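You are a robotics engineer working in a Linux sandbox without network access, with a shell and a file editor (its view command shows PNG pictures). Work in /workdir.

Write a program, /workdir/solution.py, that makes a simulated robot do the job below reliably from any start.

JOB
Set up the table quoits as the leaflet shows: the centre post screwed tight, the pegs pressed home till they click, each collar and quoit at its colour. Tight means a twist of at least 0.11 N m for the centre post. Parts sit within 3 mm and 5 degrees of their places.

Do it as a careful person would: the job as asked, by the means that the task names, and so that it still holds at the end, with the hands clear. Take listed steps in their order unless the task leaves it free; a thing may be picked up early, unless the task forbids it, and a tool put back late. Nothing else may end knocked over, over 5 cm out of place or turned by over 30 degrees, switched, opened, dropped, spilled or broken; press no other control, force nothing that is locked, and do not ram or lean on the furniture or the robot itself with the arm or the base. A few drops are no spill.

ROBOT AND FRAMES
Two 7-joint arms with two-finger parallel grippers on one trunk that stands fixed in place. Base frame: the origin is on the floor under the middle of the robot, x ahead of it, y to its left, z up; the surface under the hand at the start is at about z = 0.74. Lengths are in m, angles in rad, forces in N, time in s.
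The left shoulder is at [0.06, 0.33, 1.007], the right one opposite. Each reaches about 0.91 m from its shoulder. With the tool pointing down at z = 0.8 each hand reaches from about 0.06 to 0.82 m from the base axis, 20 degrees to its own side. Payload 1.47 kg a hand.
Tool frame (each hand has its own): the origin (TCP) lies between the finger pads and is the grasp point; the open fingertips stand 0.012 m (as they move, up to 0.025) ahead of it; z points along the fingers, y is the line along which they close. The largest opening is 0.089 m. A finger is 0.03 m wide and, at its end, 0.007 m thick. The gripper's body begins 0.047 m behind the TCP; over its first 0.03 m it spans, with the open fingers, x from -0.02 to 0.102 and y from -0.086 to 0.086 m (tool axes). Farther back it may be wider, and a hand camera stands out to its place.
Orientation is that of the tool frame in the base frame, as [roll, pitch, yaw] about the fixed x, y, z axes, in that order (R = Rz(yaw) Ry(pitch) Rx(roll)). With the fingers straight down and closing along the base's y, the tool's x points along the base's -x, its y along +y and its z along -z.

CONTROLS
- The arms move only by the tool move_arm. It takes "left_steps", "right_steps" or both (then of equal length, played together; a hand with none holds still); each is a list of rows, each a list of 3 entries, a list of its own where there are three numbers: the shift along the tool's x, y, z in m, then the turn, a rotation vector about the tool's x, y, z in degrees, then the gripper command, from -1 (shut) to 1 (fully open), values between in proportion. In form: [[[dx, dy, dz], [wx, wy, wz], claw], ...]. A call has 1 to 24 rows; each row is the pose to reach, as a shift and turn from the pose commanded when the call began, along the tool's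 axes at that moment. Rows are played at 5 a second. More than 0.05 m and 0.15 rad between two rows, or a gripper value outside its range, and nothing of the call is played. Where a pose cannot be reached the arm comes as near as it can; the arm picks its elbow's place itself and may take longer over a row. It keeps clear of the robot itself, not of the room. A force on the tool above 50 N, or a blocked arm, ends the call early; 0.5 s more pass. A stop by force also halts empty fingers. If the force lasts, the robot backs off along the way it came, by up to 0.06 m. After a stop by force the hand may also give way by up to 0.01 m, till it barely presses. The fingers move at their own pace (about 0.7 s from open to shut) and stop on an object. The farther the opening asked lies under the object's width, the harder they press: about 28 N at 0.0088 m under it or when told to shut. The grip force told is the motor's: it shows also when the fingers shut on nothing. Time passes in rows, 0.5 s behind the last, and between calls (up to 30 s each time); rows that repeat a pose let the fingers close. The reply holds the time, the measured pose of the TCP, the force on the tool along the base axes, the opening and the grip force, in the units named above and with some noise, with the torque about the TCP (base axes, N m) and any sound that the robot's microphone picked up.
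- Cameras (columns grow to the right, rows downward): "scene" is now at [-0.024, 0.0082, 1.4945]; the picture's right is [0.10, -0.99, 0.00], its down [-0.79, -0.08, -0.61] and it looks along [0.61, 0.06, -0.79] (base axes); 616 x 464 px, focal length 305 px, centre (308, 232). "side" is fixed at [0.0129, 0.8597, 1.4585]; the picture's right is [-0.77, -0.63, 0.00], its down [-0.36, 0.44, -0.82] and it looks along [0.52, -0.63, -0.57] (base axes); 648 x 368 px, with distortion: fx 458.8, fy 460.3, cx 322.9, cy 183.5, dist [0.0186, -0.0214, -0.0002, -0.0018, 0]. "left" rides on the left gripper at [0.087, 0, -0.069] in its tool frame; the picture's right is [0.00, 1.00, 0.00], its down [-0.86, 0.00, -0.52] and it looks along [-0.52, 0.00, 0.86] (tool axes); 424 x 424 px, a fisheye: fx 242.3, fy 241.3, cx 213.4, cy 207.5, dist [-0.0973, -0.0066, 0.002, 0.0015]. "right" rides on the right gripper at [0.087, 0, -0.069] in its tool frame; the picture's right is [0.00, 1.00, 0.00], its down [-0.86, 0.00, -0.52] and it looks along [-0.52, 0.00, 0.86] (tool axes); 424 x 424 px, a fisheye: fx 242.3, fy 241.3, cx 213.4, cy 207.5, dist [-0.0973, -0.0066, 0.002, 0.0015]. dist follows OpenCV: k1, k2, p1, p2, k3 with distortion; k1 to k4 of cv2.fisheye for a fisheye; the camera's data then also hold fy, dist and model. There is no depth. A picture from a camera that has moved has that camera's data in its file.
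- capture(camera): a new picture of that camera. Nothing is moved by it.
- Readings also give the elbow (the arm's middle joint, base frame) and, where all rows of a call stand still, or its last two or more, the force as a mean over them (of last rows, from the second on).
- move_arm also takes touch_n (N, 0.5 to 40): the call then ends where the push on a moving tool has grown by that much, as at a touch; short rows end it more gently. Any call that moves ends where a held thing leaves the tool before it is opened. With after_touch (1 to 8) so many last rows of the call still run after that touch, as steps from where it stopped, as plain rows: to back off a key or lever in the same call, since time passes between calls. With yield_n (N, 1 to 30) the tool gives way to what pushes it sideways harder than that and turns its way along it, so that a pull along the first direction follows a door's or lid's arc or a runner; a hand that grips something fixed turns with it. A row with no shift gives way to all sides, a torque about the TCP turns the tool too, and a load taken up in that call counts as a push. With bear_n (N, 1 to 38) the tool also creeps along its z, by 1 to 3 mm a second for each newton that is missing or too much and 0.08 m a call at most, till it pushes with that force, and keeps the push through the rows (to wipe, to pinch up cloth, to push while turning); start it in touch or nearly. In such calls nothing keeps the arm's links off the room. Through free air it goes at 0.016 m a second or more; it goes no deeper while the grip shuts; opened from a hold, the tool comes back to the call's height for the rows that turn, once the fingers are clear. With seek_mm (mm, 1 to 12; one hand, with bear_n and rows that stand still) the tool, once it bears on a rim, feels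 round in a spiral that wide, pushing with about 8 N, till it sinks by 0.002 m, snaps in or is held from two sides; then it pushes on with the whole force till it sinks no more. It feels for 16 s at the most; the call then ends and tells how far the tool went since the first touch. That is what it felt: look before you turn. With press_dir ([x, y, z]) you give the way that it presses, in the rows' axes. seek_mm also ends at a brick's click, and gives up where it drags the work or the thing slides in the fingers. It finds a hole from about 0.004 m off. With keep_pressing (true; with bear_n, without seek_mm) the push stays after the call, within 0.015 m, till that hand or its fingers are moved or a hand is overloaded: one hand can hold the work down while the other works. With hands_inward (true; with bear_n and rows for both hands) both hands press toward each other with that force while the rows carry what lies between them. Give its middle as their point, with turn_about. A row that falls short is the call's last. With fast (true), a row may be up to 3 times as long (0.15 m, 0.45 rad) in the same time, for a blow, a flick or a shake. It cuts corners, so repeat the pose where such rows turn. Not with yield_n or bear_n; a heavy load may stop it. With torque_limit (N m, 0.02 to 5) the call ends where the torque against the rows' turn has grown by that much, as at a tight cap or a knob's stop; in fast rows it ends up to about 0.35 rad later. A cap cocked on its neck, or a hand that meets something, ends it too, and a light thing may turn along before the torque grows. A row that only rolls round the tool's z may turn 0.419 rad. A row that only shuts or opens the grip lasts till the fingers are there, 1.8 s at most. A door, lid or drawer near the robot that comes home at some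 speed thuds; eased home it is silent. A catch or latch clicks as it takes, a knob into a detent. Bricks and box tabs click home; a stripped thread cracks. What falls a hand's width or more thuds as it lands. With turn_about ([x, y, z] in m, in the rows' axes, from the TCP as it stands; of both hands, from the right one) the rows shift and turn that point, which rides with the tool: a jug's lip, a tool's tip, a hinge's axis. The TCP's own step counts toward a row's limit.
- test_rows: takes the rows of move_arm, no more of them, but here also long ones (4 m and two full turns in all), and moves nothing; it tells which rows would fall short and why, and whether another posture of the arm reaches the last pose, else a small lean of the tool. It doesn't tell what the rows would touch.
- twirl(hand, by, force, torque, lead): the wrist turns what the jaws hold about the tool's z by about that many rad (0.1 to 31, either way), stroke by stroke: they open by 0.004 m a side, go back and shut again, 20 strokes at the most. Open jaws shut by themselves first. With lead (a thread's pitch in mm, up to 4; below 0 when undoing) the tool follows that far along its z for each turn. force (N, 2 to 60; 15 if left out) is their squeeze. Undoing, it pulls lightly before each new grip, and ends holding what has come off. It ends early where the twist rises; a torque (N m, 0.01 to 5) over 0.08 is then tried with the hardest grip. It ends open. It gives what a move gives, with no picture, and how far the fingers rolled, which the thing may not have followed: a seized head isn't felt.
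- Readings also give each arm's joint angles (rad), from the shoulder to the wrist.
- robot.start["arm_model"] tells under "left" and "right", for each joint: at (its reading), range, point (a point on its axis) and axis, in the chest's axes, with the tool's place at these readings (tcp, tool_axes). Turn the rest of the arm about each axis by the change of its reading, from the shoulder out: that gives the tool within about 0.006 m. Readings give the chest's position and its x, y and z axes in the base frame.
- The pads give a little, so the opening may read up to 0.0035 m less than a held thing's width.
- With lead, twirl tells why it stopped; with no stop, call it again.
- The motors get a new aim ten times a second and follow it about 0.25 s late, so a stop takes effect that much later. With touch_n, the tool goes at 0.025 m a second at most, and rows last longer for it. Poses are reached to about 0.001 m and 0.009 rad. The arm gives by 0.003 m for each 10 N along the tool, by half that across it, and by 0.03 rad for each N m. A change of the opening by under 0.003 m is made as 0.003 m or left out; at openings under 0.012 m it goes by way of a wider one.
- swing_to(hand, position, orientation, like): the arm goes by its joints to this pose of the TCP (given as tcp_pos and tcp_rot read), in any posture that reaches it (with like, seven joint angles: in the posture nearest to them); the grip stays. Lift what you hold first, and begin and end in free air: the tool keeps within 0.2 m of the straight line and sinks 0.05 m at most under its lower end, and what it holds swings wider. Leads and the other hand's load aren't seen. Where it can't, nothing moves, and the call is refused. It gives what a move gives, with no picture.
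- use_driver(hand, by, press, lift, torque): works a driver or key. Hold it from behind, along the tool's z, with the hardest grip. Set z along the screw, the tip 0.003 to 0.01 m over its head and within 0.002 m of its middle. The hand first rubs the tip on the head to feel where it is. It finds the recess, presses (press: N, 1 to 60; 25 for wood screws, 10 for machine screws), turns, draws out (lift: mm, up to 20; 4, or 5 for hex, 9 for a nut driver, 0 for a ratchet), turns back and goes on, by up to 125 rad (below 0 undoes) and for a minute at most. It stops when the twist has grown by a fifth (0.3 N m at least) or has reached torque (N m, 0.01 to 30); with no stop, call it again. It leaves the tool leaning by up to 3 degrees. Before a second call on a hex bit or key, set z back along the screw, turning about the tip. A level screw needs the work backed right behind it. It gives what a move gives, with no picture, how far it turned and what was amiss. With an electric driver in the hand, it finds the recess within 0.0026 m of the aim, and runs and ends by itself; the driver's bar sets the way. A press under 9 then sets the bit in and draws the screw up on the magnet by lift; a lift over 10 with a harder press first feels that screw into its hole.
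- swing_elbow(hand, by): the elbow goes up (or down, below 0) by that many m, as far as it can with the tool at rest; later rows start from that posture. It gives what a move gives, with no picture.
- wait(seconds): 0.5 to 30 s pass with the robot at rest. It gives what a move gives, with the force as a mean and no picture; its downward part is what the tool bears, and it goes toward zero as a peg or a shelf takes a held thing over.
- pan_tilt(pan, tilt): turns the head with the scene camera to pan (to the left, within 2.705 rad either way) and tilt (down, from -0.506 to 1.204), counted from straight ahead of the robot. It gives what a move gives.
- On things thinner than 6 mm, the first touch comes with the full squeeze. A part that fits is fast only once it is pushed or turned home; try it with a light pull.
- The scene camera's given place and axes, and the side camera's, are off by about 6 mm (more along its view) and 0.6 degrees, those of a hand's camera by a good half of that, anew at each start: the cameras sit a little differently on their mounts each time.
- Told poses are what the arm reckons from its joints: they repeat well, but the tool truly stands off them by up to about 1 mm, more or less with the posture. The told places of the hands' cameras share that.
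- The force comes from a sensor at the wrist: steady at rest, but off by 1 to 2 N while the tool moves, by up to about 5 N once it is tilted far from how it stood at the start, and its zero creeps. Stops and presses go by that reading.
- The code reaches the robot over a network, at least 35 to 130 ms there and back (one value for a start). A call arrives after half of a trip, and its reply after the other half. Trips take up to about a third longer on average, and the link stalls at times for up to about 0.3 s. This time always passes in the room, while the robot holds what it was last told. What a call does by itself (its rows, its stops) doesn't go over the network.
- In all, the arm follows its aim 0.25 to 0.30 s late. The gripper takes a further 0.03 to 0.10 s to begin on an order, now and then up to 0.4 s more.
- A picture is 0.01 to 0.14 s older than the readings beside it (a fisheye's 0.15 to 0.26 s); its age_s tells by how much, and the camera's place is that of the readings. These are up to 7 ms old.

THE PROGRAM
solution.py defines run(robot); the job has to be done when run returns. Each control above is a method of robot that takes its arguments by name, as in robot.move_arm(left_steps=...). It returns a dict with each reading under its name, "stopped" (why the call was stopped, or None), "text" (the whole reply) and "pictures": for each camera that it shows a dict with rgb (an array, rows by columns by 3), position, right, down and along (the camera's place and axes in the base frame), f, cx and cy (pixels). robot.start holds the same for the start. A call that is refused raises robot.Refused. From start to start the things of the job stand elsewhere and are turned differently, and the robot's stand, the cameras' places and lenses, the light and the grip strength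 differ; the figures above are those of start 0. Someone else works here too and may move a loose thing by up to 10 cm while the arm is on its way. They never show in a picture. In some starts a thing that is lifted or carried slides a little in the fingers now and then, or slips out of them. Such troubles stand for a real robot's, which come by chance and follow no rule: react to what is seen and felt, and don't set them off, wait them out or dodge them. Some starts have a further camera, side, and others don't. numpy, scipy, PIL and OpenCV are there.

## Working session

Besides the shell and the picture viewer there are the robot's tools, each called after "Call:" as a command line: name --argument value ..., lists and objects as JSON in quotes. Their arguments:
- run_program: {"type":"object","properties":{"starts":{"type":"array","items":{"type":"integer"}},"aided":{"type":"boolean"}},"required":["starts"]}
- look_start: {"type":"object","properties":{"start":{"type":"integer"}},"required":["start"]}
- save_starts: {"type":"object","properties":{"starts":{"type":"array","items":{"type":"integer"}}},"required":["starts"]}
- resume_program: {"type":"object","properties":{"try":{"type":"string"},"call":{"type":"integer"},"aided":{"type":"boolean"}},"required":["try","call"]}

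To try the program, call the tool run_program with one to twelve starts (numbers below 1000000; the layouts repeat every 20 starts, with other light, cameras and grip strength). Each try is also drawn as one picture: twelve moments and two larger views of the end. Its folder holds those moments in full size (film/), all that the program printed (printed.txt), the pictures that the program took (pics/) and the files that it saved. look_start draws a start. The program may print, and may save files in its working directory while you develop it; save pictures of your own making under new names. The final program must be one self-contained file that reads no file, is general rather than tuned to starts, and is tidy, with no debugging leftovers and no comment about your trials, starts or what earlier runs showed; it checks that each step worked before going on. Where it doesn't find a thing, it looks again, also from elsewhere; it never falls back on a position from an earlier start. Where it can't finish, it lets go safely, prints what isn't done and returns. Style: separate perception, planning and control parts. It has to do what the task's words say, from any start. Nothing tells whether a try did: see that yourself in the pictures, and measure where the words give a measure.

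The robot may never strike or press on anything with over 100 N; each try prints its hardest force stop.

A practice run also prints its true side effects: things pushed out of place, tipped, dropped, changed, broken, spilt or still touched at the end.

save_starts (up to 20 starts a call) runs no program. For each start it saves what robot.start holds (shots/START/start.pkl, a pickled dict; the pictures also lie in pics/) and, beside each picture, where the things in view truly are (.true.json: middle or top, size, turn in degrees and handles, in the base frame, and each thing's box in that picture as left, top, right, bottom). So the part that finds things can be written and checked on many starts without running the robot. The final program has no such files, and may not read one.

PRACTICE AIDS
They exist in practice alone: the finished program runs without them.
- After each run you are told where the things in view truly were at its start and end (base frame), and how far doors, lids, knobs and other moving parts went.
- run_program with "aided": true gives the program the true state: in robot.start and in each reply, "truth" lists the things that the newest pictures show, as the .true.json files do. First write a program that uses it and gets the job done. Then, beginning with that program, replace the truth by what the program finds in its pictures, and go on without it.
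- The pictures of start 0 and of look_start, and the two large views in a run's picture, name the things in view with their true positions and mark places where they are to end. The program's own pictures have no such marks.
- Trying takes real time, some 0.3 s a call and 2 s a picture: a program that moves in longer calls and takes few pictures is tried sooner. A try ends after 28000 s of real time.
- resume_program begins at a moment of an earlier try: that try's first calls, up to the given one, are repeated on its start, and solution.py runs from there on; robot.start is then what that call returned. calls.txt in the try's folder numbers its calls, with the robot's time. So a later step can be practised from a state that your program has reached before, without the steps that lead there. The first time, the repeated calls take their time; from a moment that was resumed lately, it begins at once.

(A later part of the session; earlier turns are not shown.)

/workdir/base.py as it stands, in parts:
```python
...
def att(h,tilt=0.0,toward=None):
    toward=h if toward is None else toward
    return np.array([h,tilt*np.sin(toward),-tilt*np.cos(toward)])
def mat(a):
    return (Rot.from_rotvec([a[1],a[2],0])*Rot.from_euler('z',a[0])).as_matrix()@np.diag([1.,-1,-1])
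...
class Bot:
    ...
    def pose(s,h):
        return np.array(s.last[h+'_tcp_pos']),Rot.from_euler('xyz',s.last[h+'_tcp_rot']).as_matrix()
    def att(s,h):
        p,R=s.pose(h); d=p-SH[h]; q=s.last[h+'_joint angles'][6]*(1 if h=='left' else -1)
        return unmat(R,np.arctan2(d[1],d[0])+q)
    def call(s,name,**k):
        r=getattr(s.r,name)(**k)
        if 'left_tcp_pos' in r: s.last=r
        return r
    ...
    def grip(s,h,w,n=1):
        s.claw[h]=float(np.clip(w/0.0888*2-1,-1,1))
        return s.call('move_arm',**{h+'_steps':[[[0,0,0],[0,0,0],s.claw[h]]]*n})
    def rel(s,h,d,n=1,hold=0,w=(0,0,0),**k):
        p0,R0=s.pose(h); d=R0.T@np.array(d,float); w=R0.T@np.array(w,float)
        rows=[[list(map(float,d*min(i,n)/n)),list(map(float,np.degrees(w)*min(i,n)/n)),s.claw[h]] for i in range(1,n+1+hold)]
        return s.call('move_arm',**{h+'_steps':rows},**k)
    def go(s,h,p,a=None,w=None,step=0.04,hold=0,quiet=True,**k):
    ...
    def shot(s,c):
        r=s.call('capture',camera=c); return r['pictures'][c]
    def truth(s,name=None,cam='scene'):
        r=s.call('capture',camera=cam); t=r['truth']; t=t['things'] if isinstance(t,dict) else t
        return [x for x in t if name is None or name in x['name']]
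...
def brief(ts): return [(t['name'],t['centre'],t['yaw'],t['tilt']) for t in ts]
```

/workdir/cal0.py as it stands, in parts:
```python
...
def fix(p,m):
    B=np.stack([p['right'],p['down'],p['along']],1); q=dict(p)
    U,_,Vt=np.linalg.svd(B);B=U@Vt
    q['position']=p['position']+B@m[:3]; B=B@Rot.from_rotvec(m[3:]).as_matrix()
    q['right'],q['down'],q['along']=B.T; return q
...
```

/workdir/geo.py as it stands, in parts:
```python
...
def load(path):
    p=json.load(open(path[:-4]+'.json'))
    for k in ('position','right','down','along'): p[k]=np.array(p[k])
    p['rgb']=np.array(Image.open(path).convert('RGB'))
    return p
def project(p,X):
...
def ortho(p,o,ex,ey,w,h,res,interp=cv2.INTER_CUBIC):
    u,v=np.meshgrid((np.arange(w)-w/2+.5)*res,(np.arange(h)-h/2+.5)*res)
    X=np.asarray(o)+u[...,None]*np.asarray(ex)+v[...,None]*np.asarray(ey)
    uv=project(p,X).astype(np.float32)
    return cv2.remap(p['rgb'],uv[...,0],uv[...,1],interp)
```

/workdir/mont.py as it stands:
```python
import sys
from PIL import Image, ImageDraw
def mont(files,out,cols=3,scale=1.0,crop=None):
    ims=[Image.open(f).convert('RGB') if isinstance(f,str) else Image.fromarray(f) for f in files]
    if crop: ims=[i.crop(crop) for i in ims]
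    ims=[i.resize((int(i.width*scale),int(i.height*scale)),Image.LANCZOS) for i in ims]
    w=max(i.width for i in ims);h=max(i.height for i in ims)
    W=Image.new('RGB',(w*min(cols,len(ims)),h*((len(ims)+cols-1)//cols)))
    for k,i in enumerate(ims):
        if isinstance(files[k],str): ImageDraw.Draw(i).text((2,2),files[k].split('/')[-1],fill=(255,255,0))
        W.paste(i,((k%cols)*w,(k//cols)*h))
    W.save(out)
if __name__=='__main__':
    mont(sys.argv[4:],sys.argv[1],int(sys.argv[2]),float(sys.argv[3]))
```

View /workdir/pics/m.png

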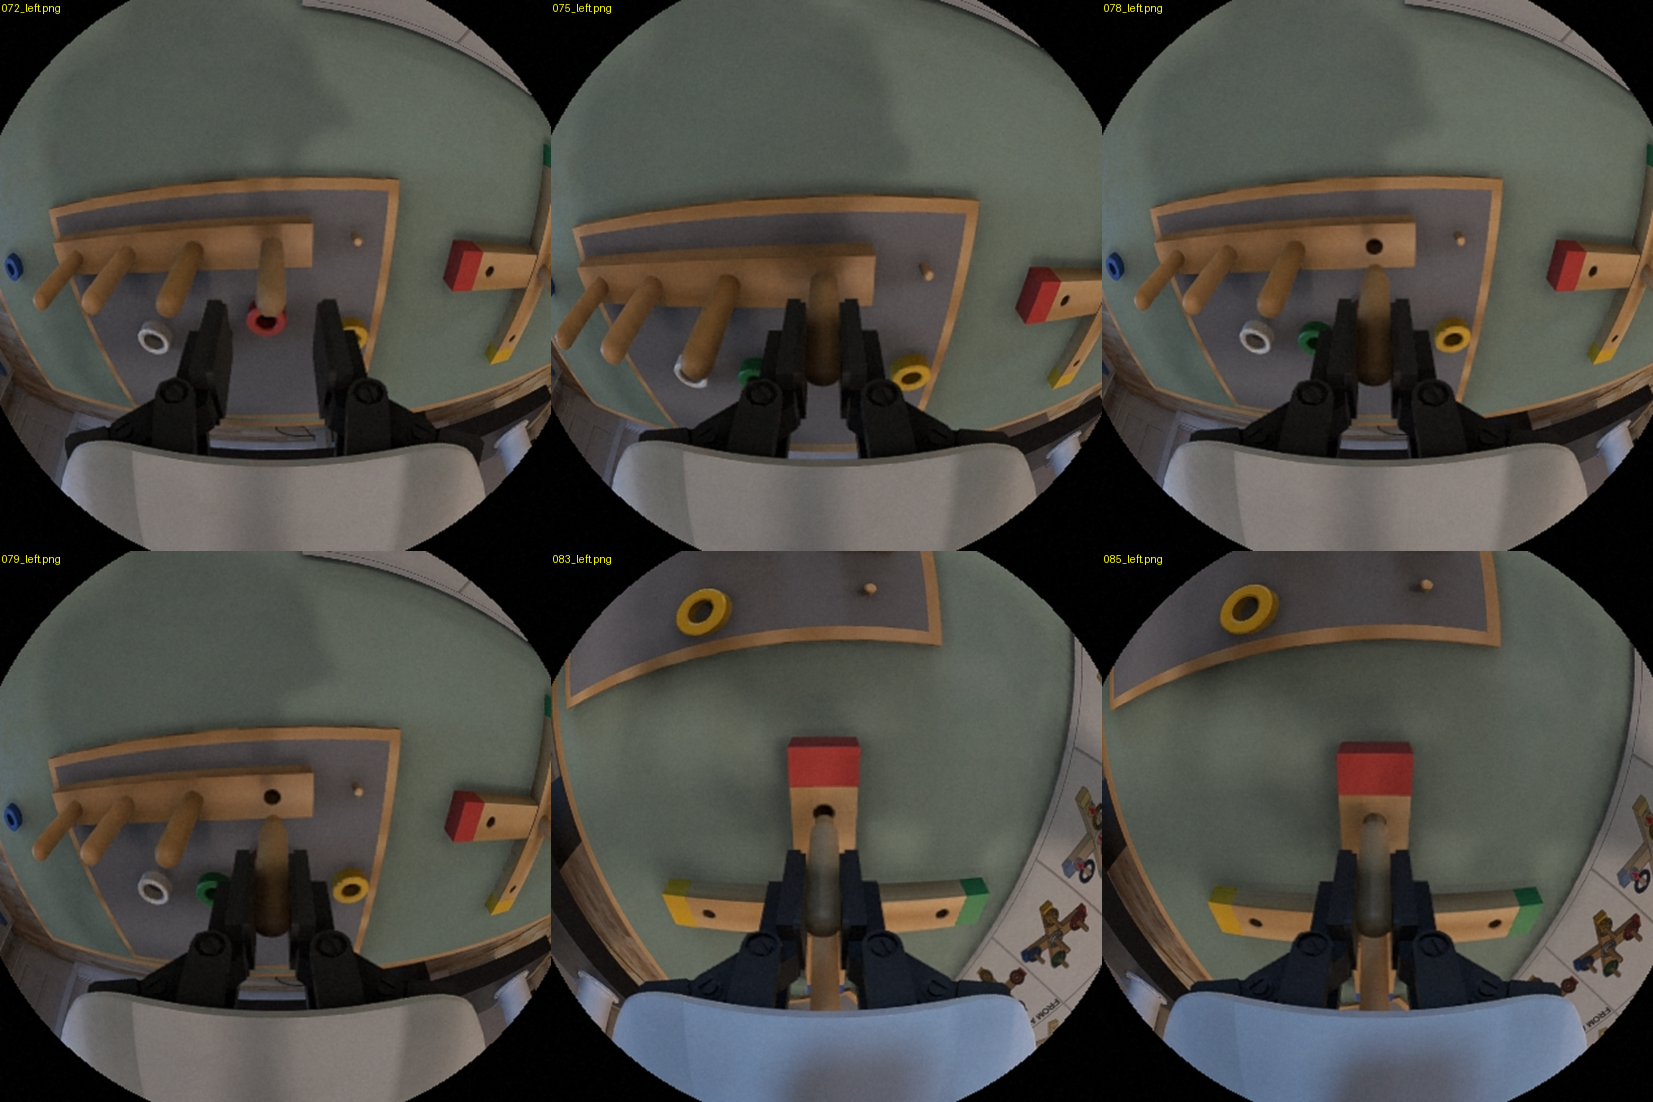

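```bash
cd /workdir; cat base.py > solution.py; cat >> solution.py <<'E'
def run(robot):
    b=Bot(robot); h='left'
    b.call('wait',seconds=0.5); b.claw[h]=-1; b.claw['right']=-1
    def st(n=('post','lower')): 
        T=b.truth(None,h); print('   ',brief([t for t in T if any(k in t['name'] for k in n)]))
    def ex(r): return [l[:90] for l in r['text'].split('\n') if not l.startswith(('t:','left_','right_','chest','head','left joints','right joints'))]
    for i in range(12):
        r=b.rel(h,[0,0,-0.0015],n=1,hold=2); print(r['left_tcp_pos'],r['left_force'],ex(r),[k for k in r if 'sound' in k])
    b.shot(h); b.grip(h,0.035); b.rel(h,[0,0,0.07],n=2); b.shot(h)
    b.go(h,[0.6025,0.0445,0.9],att(1.5)); b.go(h,[0.6025,0.0445,0.837],att(1.5),w=0.027)
    a=att(0,0.6,np.pi/2); z=mat(a)[:,2]; P=np.array([0.603,0.044-0.112,0.76])-0.024*z
    b.go('right',P+[0,-0.05,0.1],a,w=0); b.go('right',P+[0,0,0.015],a)
    b.rel('right',[0,0,-0.02],n=10,touch_n=3)
    d=mat(a).T@[0,0,-1.]
    b.rel('right',[0,0,0],n=5,bear_n=12,keep_pressing=True,press_dir=list(map(float,d)))
    for tq in (0.2,0.2,0.3,0.45,0.7):
        r=b.call('twirl',hand=h,by=6,force=15,torque=tq,lead=1.0); print(tq,r['t'],r['left_tcp_pos'],r['stopped'],ex(r)); st()
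E
```

```text
(no output)
```

Call:
resume_program --try "runs/009_start0" --call 69 --aided true

```text
start 0: the program ran to its end; ended at 351 s after 33 calls; force stops 0; side effects: quoit bar is still touched; picture: runs/010_start0/film.png
truly, at the start (base frame, m): lower cross bar middle [0.605, 0.05, 0.757], turned -90.0 degrees; upper cross bar middle [0.455, 0.388, 0.758], turned -94.0 degrees; red collar middle [0.564, 0.319, 0.754], turned -171.0 degrees; red quoit middle [0.658, -0.381, 0.753], turned -100.0 degrees; blue collar middle [0.607, 0.594, 0.746], turned -118.0 degrees; blue quoit middle [0.475, -0.209, 0.753], turned -51.0 degrees; yellow collar middle [0.543, 0.254, 0.754], turned -88.0 degrees; yellow quoit middle [0.592, -0.266, 0.753], turned -66.0 degrees; green collar middle [0.54, 0.362, 0.754], turned -88.0 degrees; green quoit middle [0.43, -0.323, 0.751], turned -94.0 degrees; white collar middle [0.538, 0.416, 0.754], turned -88.0 degrees; white quoit middle [0.557, -0.188, 0.753], turned -66.0 degrees; centre post middle [0.627, 0.259, 0.79], turned -88.0 degrees; peg middle [0.622, 0.464, 0.788], turned -88.0 degrees; peg middle [0.623, 0.414, 0.788], turned -88.0 degrees; peg middle [0.625, 0.364, 0.788], turned -88.0 degrees
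truly, at the end (base frame, m): lower cross bar middle [0.621, 0.042, 0.757], turned -98.0 degrees; upper cross bar middle [0.62, 0.042, 0.75], turned -8.0 degrees; red collar middle [0.564, 0.319, 0.754], turned -171.0 degrees; red quoit middle [0.658, -0.381, 0.753], turned -100.0 degrees; blue collar middle [0.607, 0.594, 0.746], turned -118.0 degrees; blue quoit middle [0.475, -0.209, 0.753], turned -51.0 degrees; yellow collar middle [0.542, 0.254, 0.754], turned -89.0 degrees; yellow quoit middle [0.592, -0.266, 0.753], turned -66.0 degrees; green collar middle [0.539, 0.362, 0.754], turned -89.0 degrees; green quoit middle [0.43, -0.323, 0.751], turned -94.0 degrees; white collar middle [0.538, 0.416, 0.754], turned -89.0 degrees; white quoit middle [0.557, -0.188, 0.753], turned -66.0 degrees; centre post middle [0.621, 0.042, 0.802], turned -104.0 degrees; peg middle [0.622, 0.464, 0.788], turned -89.0 degrees; peg middle [0.623, 0.414, 0.788], turned -89.0 degrees; peg middle [0.624, 0.364, 0.788], turned -89.0 degrees
[0.6036, 0.134, 0.8268] [0.0, -0.2, 2.5] [] []
[0.6036, 0.134, 0.8257] [-0.8, 0.2, 4.6] [] []
[0.6037, 0.134, 0.8253] [-1.4, 0.4, 6.1] [] []
[0.6037, 0.1338, 0.8233] [-1.4, 0.3, 6.0] [] []
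[0.6038, 0.1338, 0.8229] [-2.1, 0.5, 7.4] [] []
[0.6043, 0.134, 0.8225] [-2.3, 0.5, 8.8] [] []
[0.6042, 0.1339, 0.8223] [-2.4, 0.9, 10.3] [] []
[0.6041, 0.1336, 0.8219] [-2.9, 1.2, 11.9] [] []
[0.6041, 0.1334, 0.8215] [-3.6, 1.2, 13.4] [] []
[0.6043, 0.1332, 0.8208] [-4.5, 0.7, 15.4] [] []
[0.6044, 0.1332, 0.8207] [-4.9, 0.8, 16.8] [] []
[0.6041, 0.1334, 0.8171] [-4.1, 1.1, 13.2] ['heard: snap'] []
0.2 215.8 [0.6022, 0.045, 0.8368] the twist at the wrist rose to the torque asked for ['fingers rolled: 3.316', 'strokes: 3', 'stopped: the twist at the wrist rose to the torque asked for']
    [('lower cross bar', [0.602, 0.045, 0.757], -90.0, 0), ('centre post', [0.602, 0.044, 0.802], -93.0, 0)]
0.2 242.2 [0.6062, 0.0435, 0.8377] the twist at the wrist rose to the torque asked for ['fingers rolled: 3.142', 'strokes: 4', 'stopped: the twist at the wrist rose to the torque asked for']
    [('lower cross bar', [0.606, 0.044, 0.757], -92.0, 0), ('centre post', [0.606, 0.044, 0.802], -91.0, 0)]
0.3 297.6 [0.6118, 0.0443, 0.838] None ['fingers rolled: 6.004', 'strokes: 8']
    [('lower cross bar', [0.612, 0.044, 0.757], -94.0, 0), ('centre post', [0.612, 0.044, 0.802], -99.0, 0)]
0.45 324.9 [0.6165, 0.0445, 0.8388] None ['fingers rolled: 6.004', 'strokes: 4']
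    [('lower cross bar', [0.62, 0.042, 0.757], -98.0, 0), ('centre post', [0.62, 0.042, 0.802], -103.0, 0)]
0.7 350.4 [0.6208, 0.0416, 0.8391] it turns too hard, or the strokes slip, at about 0.21 N m ['fingers rolled: 3.019', 'strokes: 4', 'stopped: it turns too hard, or the strokes slip, at about 0.21 N m']
    [('lower cross bar', [0.621, 0.042, 0.757], -98.0, 0), ('centre post', [0.621, 0.042, 0.802], -104.0, 0)]
```

```bash
cd /workdir
cat base.py > solution.py; cat >> solution.py <<'E'
def run(robot):
    import pickle
    b=Bot(robot); log=[]
    def shot(h):
        p=b.shot(h); log.append((h,{k:v for k,v in b.last.items() if k!='pictures'},p))
    b.go('left',[0.5,0.15,0.98],att(0),w=0.05)
    a=att(-np.pi/2-0.0,1.03,np.pi/2); R=mat(a)
    b.go('right',[0.5,-0.2,1.05],att(-np.pi/2))
    b.go('right',np.array([0.5,-0.16,1.04])-R@[0.087,0,-0.069],a,hold=1); shot('right')
    b.go('left',[0.5,0.15,0.98],att(np.pi/2),w=0.05,hold=1); shot('right')
    b.grip('left',0.02); shot('right')
    b.go('right',[0.5,-0.3,1.0],att(0))
    def view(h,C,hd,t,d):
        a=att(hd,t); R=mat(a); b.go(h,np.array(C)-d*R@[-0.52,0,0.86]-R@[0.087,0,-0.069],a,hold=1,w=0.0888); shot(h)
    view('right',[0.592,-0.266,0.753],0,0.54,0.15); view('right',[0.592,-0.266,0.753],0,0,0.15)
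    view('left',[0.54,0.362,0.754],0,0.54,0.21); view('left',[0.54,0.39,0.754],np.pi/2,0.3,0.2)
    view('left',[0.626,0.29,0.80],0,0,0.16)
    a=att(np.pi*0.95,0.25,0); b.go('left',[0.61,0.29,0.87],a,hold=1); shot('left')
    b.go('left',[0.6,0.3,0.9],att(0)); 
    for t in (0,0.3,0.6):
      for z in (0.78,0.88):
        b.go('left',[0.6,0.3,0.9],att(0,t)); p0,R0=b.pose('left')
        lo,hi=0.7,1.0
        for _ in range(7):
            x=(lo+hi)/2
            r=robot.test_rows(left_steps=[[list(map(float,R0.T@(np.array([x,0.33,z])-p0))),[0,0,0],1]])
            if _==0 and t==0 and z==0.78: print({k:v for k,v in r.items() if k!='pictures'})
            if 'short' in r['text'] and 'no row' not in r['text'].lower(): hi=x
            else: lo=x
        print(t,z,lo,r['text'][:150])
    pickle.dump(log,open('log.pkl','wb'))
E
```

```text
(no output)
```

Call:
run_program --starts '[0]'

```text
start 0: the program ran to its end; ended at 57 s after 74 calls; force stops 0; side effects: none; picture: runs/011_start0/film.png
truly, at the start (base frame, m): lower cross bar middle [0.605, 0.05, 0.757], turned -90.0 degrees; upper cross bar middle [0.455, 0.388, 0.758], turned -94.0 degrees; red collar middle [0.564, 0.319, 0.754], turned -171.0 degrees; red quoit middle [0.658, -0.381, 0.753], turned -100.0 degrees; blue collar middle [0.607, 0.594, 0.746], turned -118.0 degrees; blue quoit middle [0.475, -0.209, 0.753], turned -51.0 degrees; yellow collar middle [0.543, 0.254, 0.754], turned -88.0 degrees; yellow quoit middle [0.592, -0.266, 0.753], turned -66.0 degrees; green collar middle [0.54, 0.362, 0.754], turned -88.0 degrees; green quoit middle [0.43, -0.323, 0.751], turned -94.0 degrees; white collar middle [0.538, 0.416, 0.754], turned -88.0 degrees; white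 quoit middle [0.557, -0.188, 0.753], turned -66.0 degrees; centre post middle [0.627, 0.259, 0.79], turned -88.0 degrees; peg middle [0.622, 0.464, 0.788], turned -88.0 degrees; peg middle [0.623, 0.414, 0.788], turned -88.0 degrees; peg middle [0.625, 0.364, 0.788], turned -88.0 degrees
truly, at the end (base frame, m): lower cross bar middle [0.605, 0.05, 0.757], turned -90.0 degrees; upper cross bar middle [0.455, 0.388, 0.758], turned -94.0 degrees; red collar middle [0.564, 0.319, 0.754], turned -171.0 degrees; red quoit middle [0.658, -0.381, 0.753], turned -100.0 degrees; blue collar middle [0.607, 0.594, 0.746], turned -118.0 degrees; blue quoit middle [0.475, -0.209, 0.753], turned -51.0 degrees; yellow collar middle [0.543, 0.254, 0.754], turned -88.0 degrees; yellow quoit middle [0.592, -0.266, 0.753], turned -66.0 degrees; green collar middle [0.54, 0.362, 0.754], turned -88.0 degrees; green quoit middle [0.43, -0.323, 0.751], turned -94.0 degrees; white collar middle [0.538, 0.416, 0.754], turned -88.0 degrees; white quoit middle [0.557, -0.188, 0.753], turned -66.0 degrees; centre post middle [0.627, 0.259, 0.79], turned -88.0 degrees; peg middle [0.622, 0.464, 0.788], turned -88.0 degrees; peg middle [0.623, 0.414, 0.788], turned -88.0 degrees; peg middle [0.625, 0.364, 0.788], turned -88.0 degrees
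{'stopped': None, 'text': 'left hand would fall short: row 1 (row 1: the arm is stretched; short by 0.075 m and 0.0 rad; no clear posture reaches the last pose from here)', 'left hand would fall short': 'row 1 (row 1: the arm is stretched; short by 0.075 m and 0.0 rad; no clear posture reaches the last pose from here)'}
0 0.78 0.7867187499999999 every row is in reach
0 0.88 0.7773437499999999 every row is in reach
0.3 0.78 0.85703125 every row is in reach
0.3 0.88 0.85234375 every row is in reach
0.6 0.78 0.90859375 every row is in reach
0.6 0.88 0.9109375 left hand would fall short: row 1 (row 1: the arm is stretched; short by 0.004 m and 0.0 rad; no clear posture reaches the last pose from here)
```

```bash
cd /workdir; cat > v.py <<'E'
from cal0 import *
from mont import mont
L=pickle.load(open('runs/011_start0/log.pkl','rb'))
m=np.load('cal_right0.npy')
def grid(o,res,step=0.02):
    o=np.clip((o/255.)**0.6*255,0,255).astype(np.uint8).copy();h,w=o.shape[:2]
    for k in range(-20,21):
        x=int(round(w/2+k*step/res-.5)); y=int(round(h/2+k*step/res-.5))
        c=(255,0,255) if k==0 else (255,255,0)
        for j in range(-20,21):
            cv2.circle(o,(x,int(round(h/2+j*step/res-.5))),1,(255,0,255) if k==0 or j==-0+5 else (255,255,0),-1)
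    return o
ims=[grid(ortho(fix(L[i][2],m),[0.5,0.15,0.98+0.10],[1,0,0],[0,0,-1],480,560,0.0005),0.0005) for i in range(3)]
mont(ims,'pics/m.png',3,1)
E
python3 v.py
```

```text
(no output)
```

View /workdir/pics/m.png

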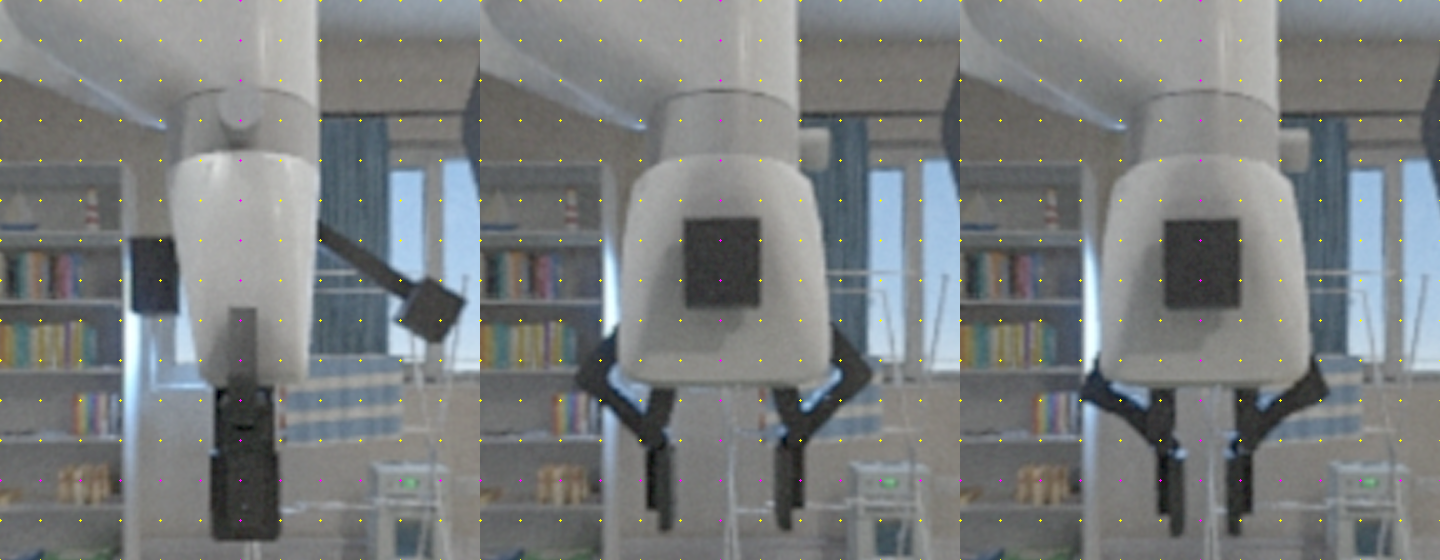

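```bash
cd /workdir
cat > v.py <<'E'
from cal0 import *
from mont import mont
L=pickle.load(open('runs/011_start0/log.pkl','rb'))
M={h:np.load(f'cal_{h}0.npy') for h in ('left','right')}
def grid(o,res,step=0.005):
    o=np.clip((o/255.)**0.7*255,0,255).astype(np.uint8).copy();h,w=o.shape[:2]
    for k in range(-20,21):
        for j in range(-20,21):
            cv2.circle(o,(int(round(w/2+k*step/res-.5)),int(round(h/2+j*step/res-.5))),1,(255,0,255) if k==0 or j==0 else (0,255,255),-1)
    return o
def v(i,c,ex=[0,-1,0],ey=[-1,0,0],res=0.0002): return grid(ortho(fix(L[i][2],M[L[i][0]]),c,ex,ey,400,480,res),res)
ims=[v(3,[0.592,-0.266,0.753]),v(5,[0.54,0.362,0.761],res=0.0001),v(6,[0.538,0.416,0.761],res=0.0001),v(5,[0.538,0.416,0.761],res=0.0001)]
for i,c in ((7,[0.627,0.259,0.79]),(7,[0.6255,0.314,0.79]),(8,[0.627,0.259,0.79]),(8,[0.6255,0.314,0.79])):
    d=np.array(c)-L[i][2]['position']; ex=np.cross(d,[0,0,1]); ex/=np.linalg.norm(ex); ims.append(v(i,c,ex,[0,0,-1],0.00025))
mont(ims,'pics/m.png',4,1)
E
python3 v.py
```

```text
(no output)
```

View /workdir/pics/m.png

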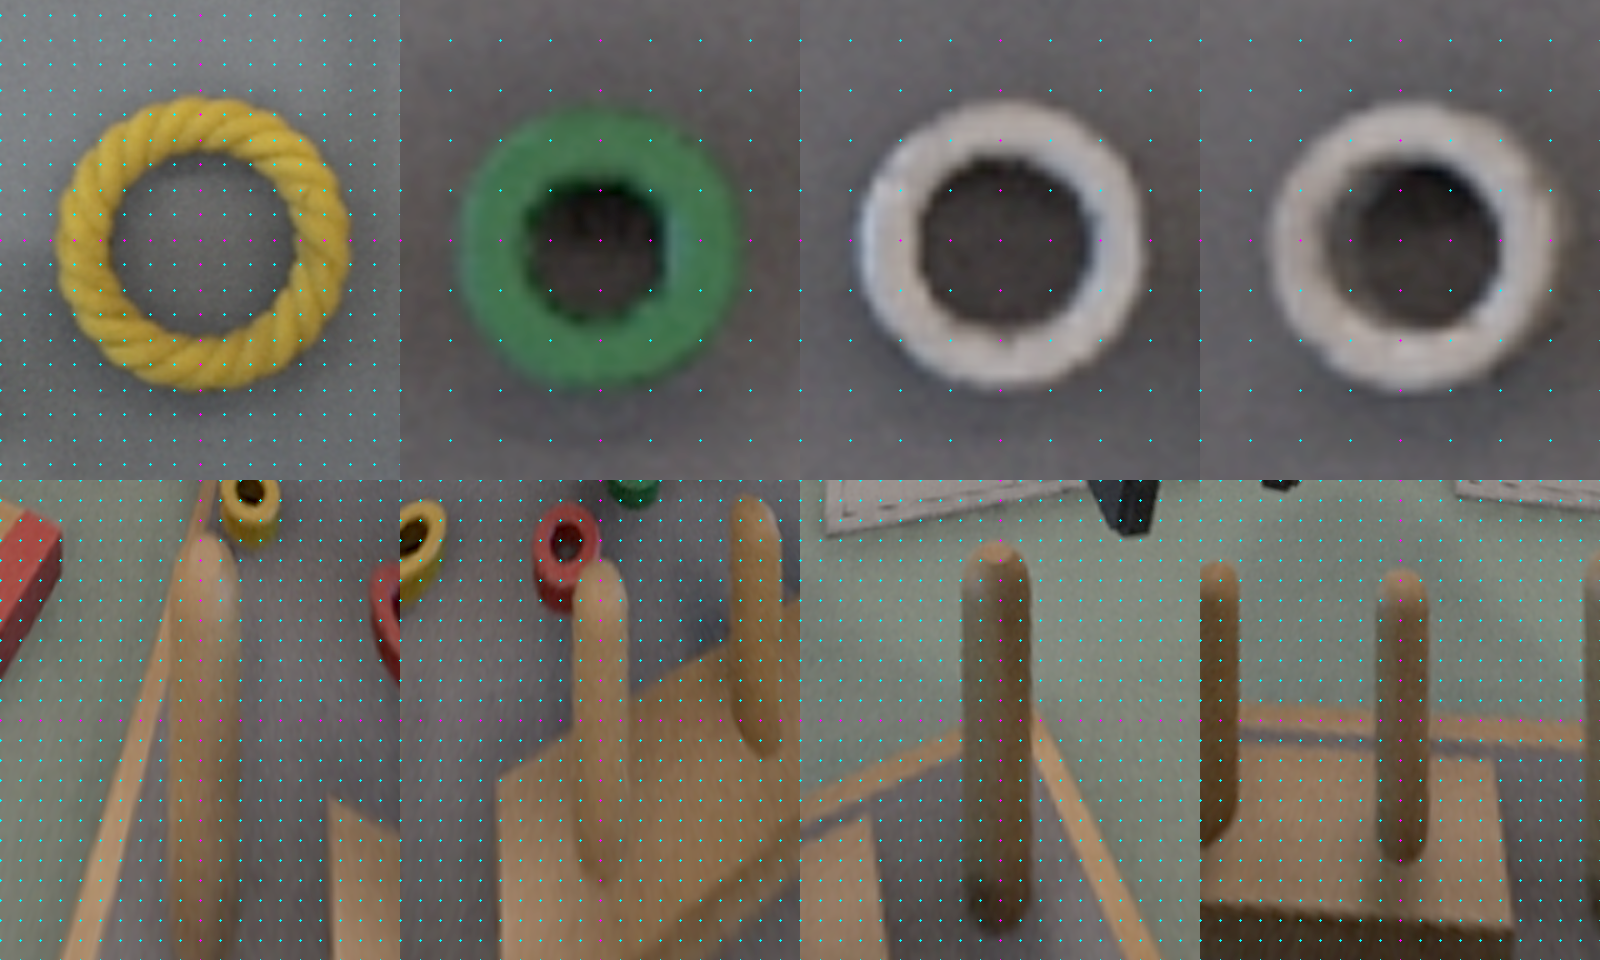

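```bash
cd /workdir
cat > col.py <<'E'
from geo import *
import glob
from scipy.ndimage import map_coordinates
S={}
def samp(p,X):
    uv=project(p,X); 
    return np.stack([map_coordinates(p['rgb'][...,c].astype(float),[uv[:,1],uv[:,0]],order=1) for c in range(3)],1),uv
a=np.linspace(0,6.28,24,endpoint=False); circ=np.stack([np.cos(a),np.sin(a),0*a],1)
for s in range(20):
  for cam in ('left','right'):
    p=load(f'shots/{s}/pics/000_{cam}.png'); T=json.load(open(f'shots/{s}/pics/000_{cam}.true.json'))['things']; row={}
    for t in T:
        c=np.array(t['centre']); n=t['name']; y=np.radians(t['yaw']); u=np.array([np.cos(y),np.sin(y),0]); w=np.array([-u[1],u[0],0])
        uv=project(p,c)
        if np.hypot(uv[0]-212,uv[1]-212)>170 or uv[1]>250: continue
        if 'quoit' in n: row[n.split()[0]]=np.median(samp(p,c+0.024*circ)[0],0)
        if 'bar' in n:
            top=np.r_[c[:2],0.76 if 'lower' in n else c[2]+0.01]
            row['wood']=np.median(samp(p,top+np.linspace(0.03,0.075,9)[:,None]*u)[0],0)
            for sg,k in zip((1,-1),('blue','red') if 'lower' in n else ('green','yellow')):
                uv=project(p,top+sg*0.117*u)
                if uv[1]<250 and np.hypot(uv[0]-212,uv[1]-212)<180: row[k+'E']=np.median(samp(p,top+sg*0.117*u+0.004*circ)[0],0)
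            if 'lower' in n: row['table']=np.median(samp(p,np.r_[c[:2],0.74]+[-0.07,0,0]+0.02*circ)[0],0)
        if n=='white quoit': row['tray']=np.median(samp(p,c+0.008*circ)[0],0)
    for k,v in row.items(): S.setdefault(k,[]).append(np.r_[v,(row['table'] if 'table' in row else np.full(3,np.nan))])
for k,v in S.items():
    v=np.array(v); ch=v[:,:3]/v[:,:3].sum(1,keepdims=True); n=v[:,:3]/v[:,3:]*[0.85,1,0.88]; cn=n/n.sum(1,keepdims=True)
    f=lambda x:'/'.join('%.2f'%q for q in np.nanpercentile(x,[5,50,95]))
    print(f'{k:8s}',len(v),'r',f(ch[:,0]),'g',f(ch[:,1]),'b',f(ch[:,2]),'V',np.percentile(v[:,:3].mean(1),[5,50,95]).round(),'| r',f(cn[:,0]),'g',f(cn[:,1]),'b',f(cn[:,2]),'V',f(n.mean(1)))
E
python3 col.py; python3 -c "
from mont import mont
import pickle
mont([pickle.load(open(f'shots/{s}/start.pkl','rb'))['pictures']['scene']['rgb'] for s in range(10,19)],'pics/m.png',3,0.85,(0,30,616,330))"
```

```text
wood     33 r 0.42/0.44/0.46 g 0.33/0.34/0.34 b 0.20/0.22/0.24 V [114. 141. 183.] | r 0.41/0.42/0.43 g 0.35/0.35/0.35 b 0.22/0.23/0.24 V 0.93/0.98/1.02
blueE    21 r 0.22/0.25/0.29 g 0.29/0.30/0.31 b 0.40/0.45/0.50 V [100. 119. 138.] | r 0.20/0.24/0.26 g 0.29/0.31/0.31 b 0.44/0.45/0.51 V 0.76/0.91/0.94
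redE     23 r 0.51/0.55/0.60 g 0.22/0.24/0.26 b 0.18/0.21/0.24 V [ 83. 106. 131.] | r 0.49/0.53/0.56 g 0.24/0.25/0.27 b 0.20/0.22/0.25 V 0.64/0.72/0.87
table    23 r 0.31/0.33/0.35 g 0.35/0.36/0.36 b 0.29/0.31/0.33 V [109. 133. 151.] | r 0.31/0.31/0.31 g 0.37/0.37/0.37 b 0.32/0.32/0.32 V 0.91/0.91/0.91
greenE   13 r 0.22/0.27/0.29 g 0.42/0.45/0.48 b 0.27/0.28/0.31 V [ 70. 100. 110.] | r 0.20/0.24/0.25 g 0.46/0.47/0.48 b 0.29/0.29/0.31 V 0.54/0.70/0.74
yellowE  15 r 0.45/0.48/0.50 g 0.36/0.37/0.39 b 0.11/0.16/0.18 V [121. 148. 173.] | r 0.43/0.45/0.48 g 0.38/0.38/0.40 b 0.12/0.17/0.19 V 0.91/1.03/1.10
red      17 r 0.46/0.53/0.58 g 0.22/0.25/0.30 b 0.19/0.22/0.25 V [ 50.  71. 115.] | r 0.45/0.51/0.56 g 0.23/0.26/0.30 b 0.21/0.23/0.25 V 0.40/0.49/0.61
blue     26 r 0.19/0.22/0.28 g 0.28/0.30/0.31 b 0.41/0.48/0.52 V [67. 82. 96.] | r 0.18/0.22/0.27 g 0.29/0.30/0.32 b 0.42/0.48/0.53 V 0.47/0.58/0.66
yellow   20 r 0.44/0.47/0.50 g 0.35/0.36/0.38 b 0.13/0.16/0.21 V [ 77.  98. 119.] | r 0.40/0.45/0.47 g 0.37/0.38/0.39 b 0.14/0.17/0.23 V 0.57/0.69/0.79
white    26 r 0.33/0.35/0.37 g 0.33/0.33/0.34 b 0.30/0.32/0.34 V [119. 148. 188.] | r 0.32/0.33/0.34 g 0.34/0.34/0.34 b 0.32/0.33/0.35 V 0.81/1.02/1.17
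tray     26 r 0.33/0.36/0.38 g 0.32/0.33/0.33 b 0.29/0.31/0.34 V [ 62.  75. 102.] | r 0.33/0.34/0.34 g 0.33/0.34/0.34 b 0.32/0.32/0.33 V 0.46/0.50/0.64
green    20 r 0.23/0.25/0.28 g 0.42/0.46/0.47 b 0.28/0.29/0.32 V [63. 71. 94.] | r 0.22/0.24/0.25 g 0.44/0.47/0.48 b 0.29/0.30/0.31 V 0.47/0.52/0.58
```

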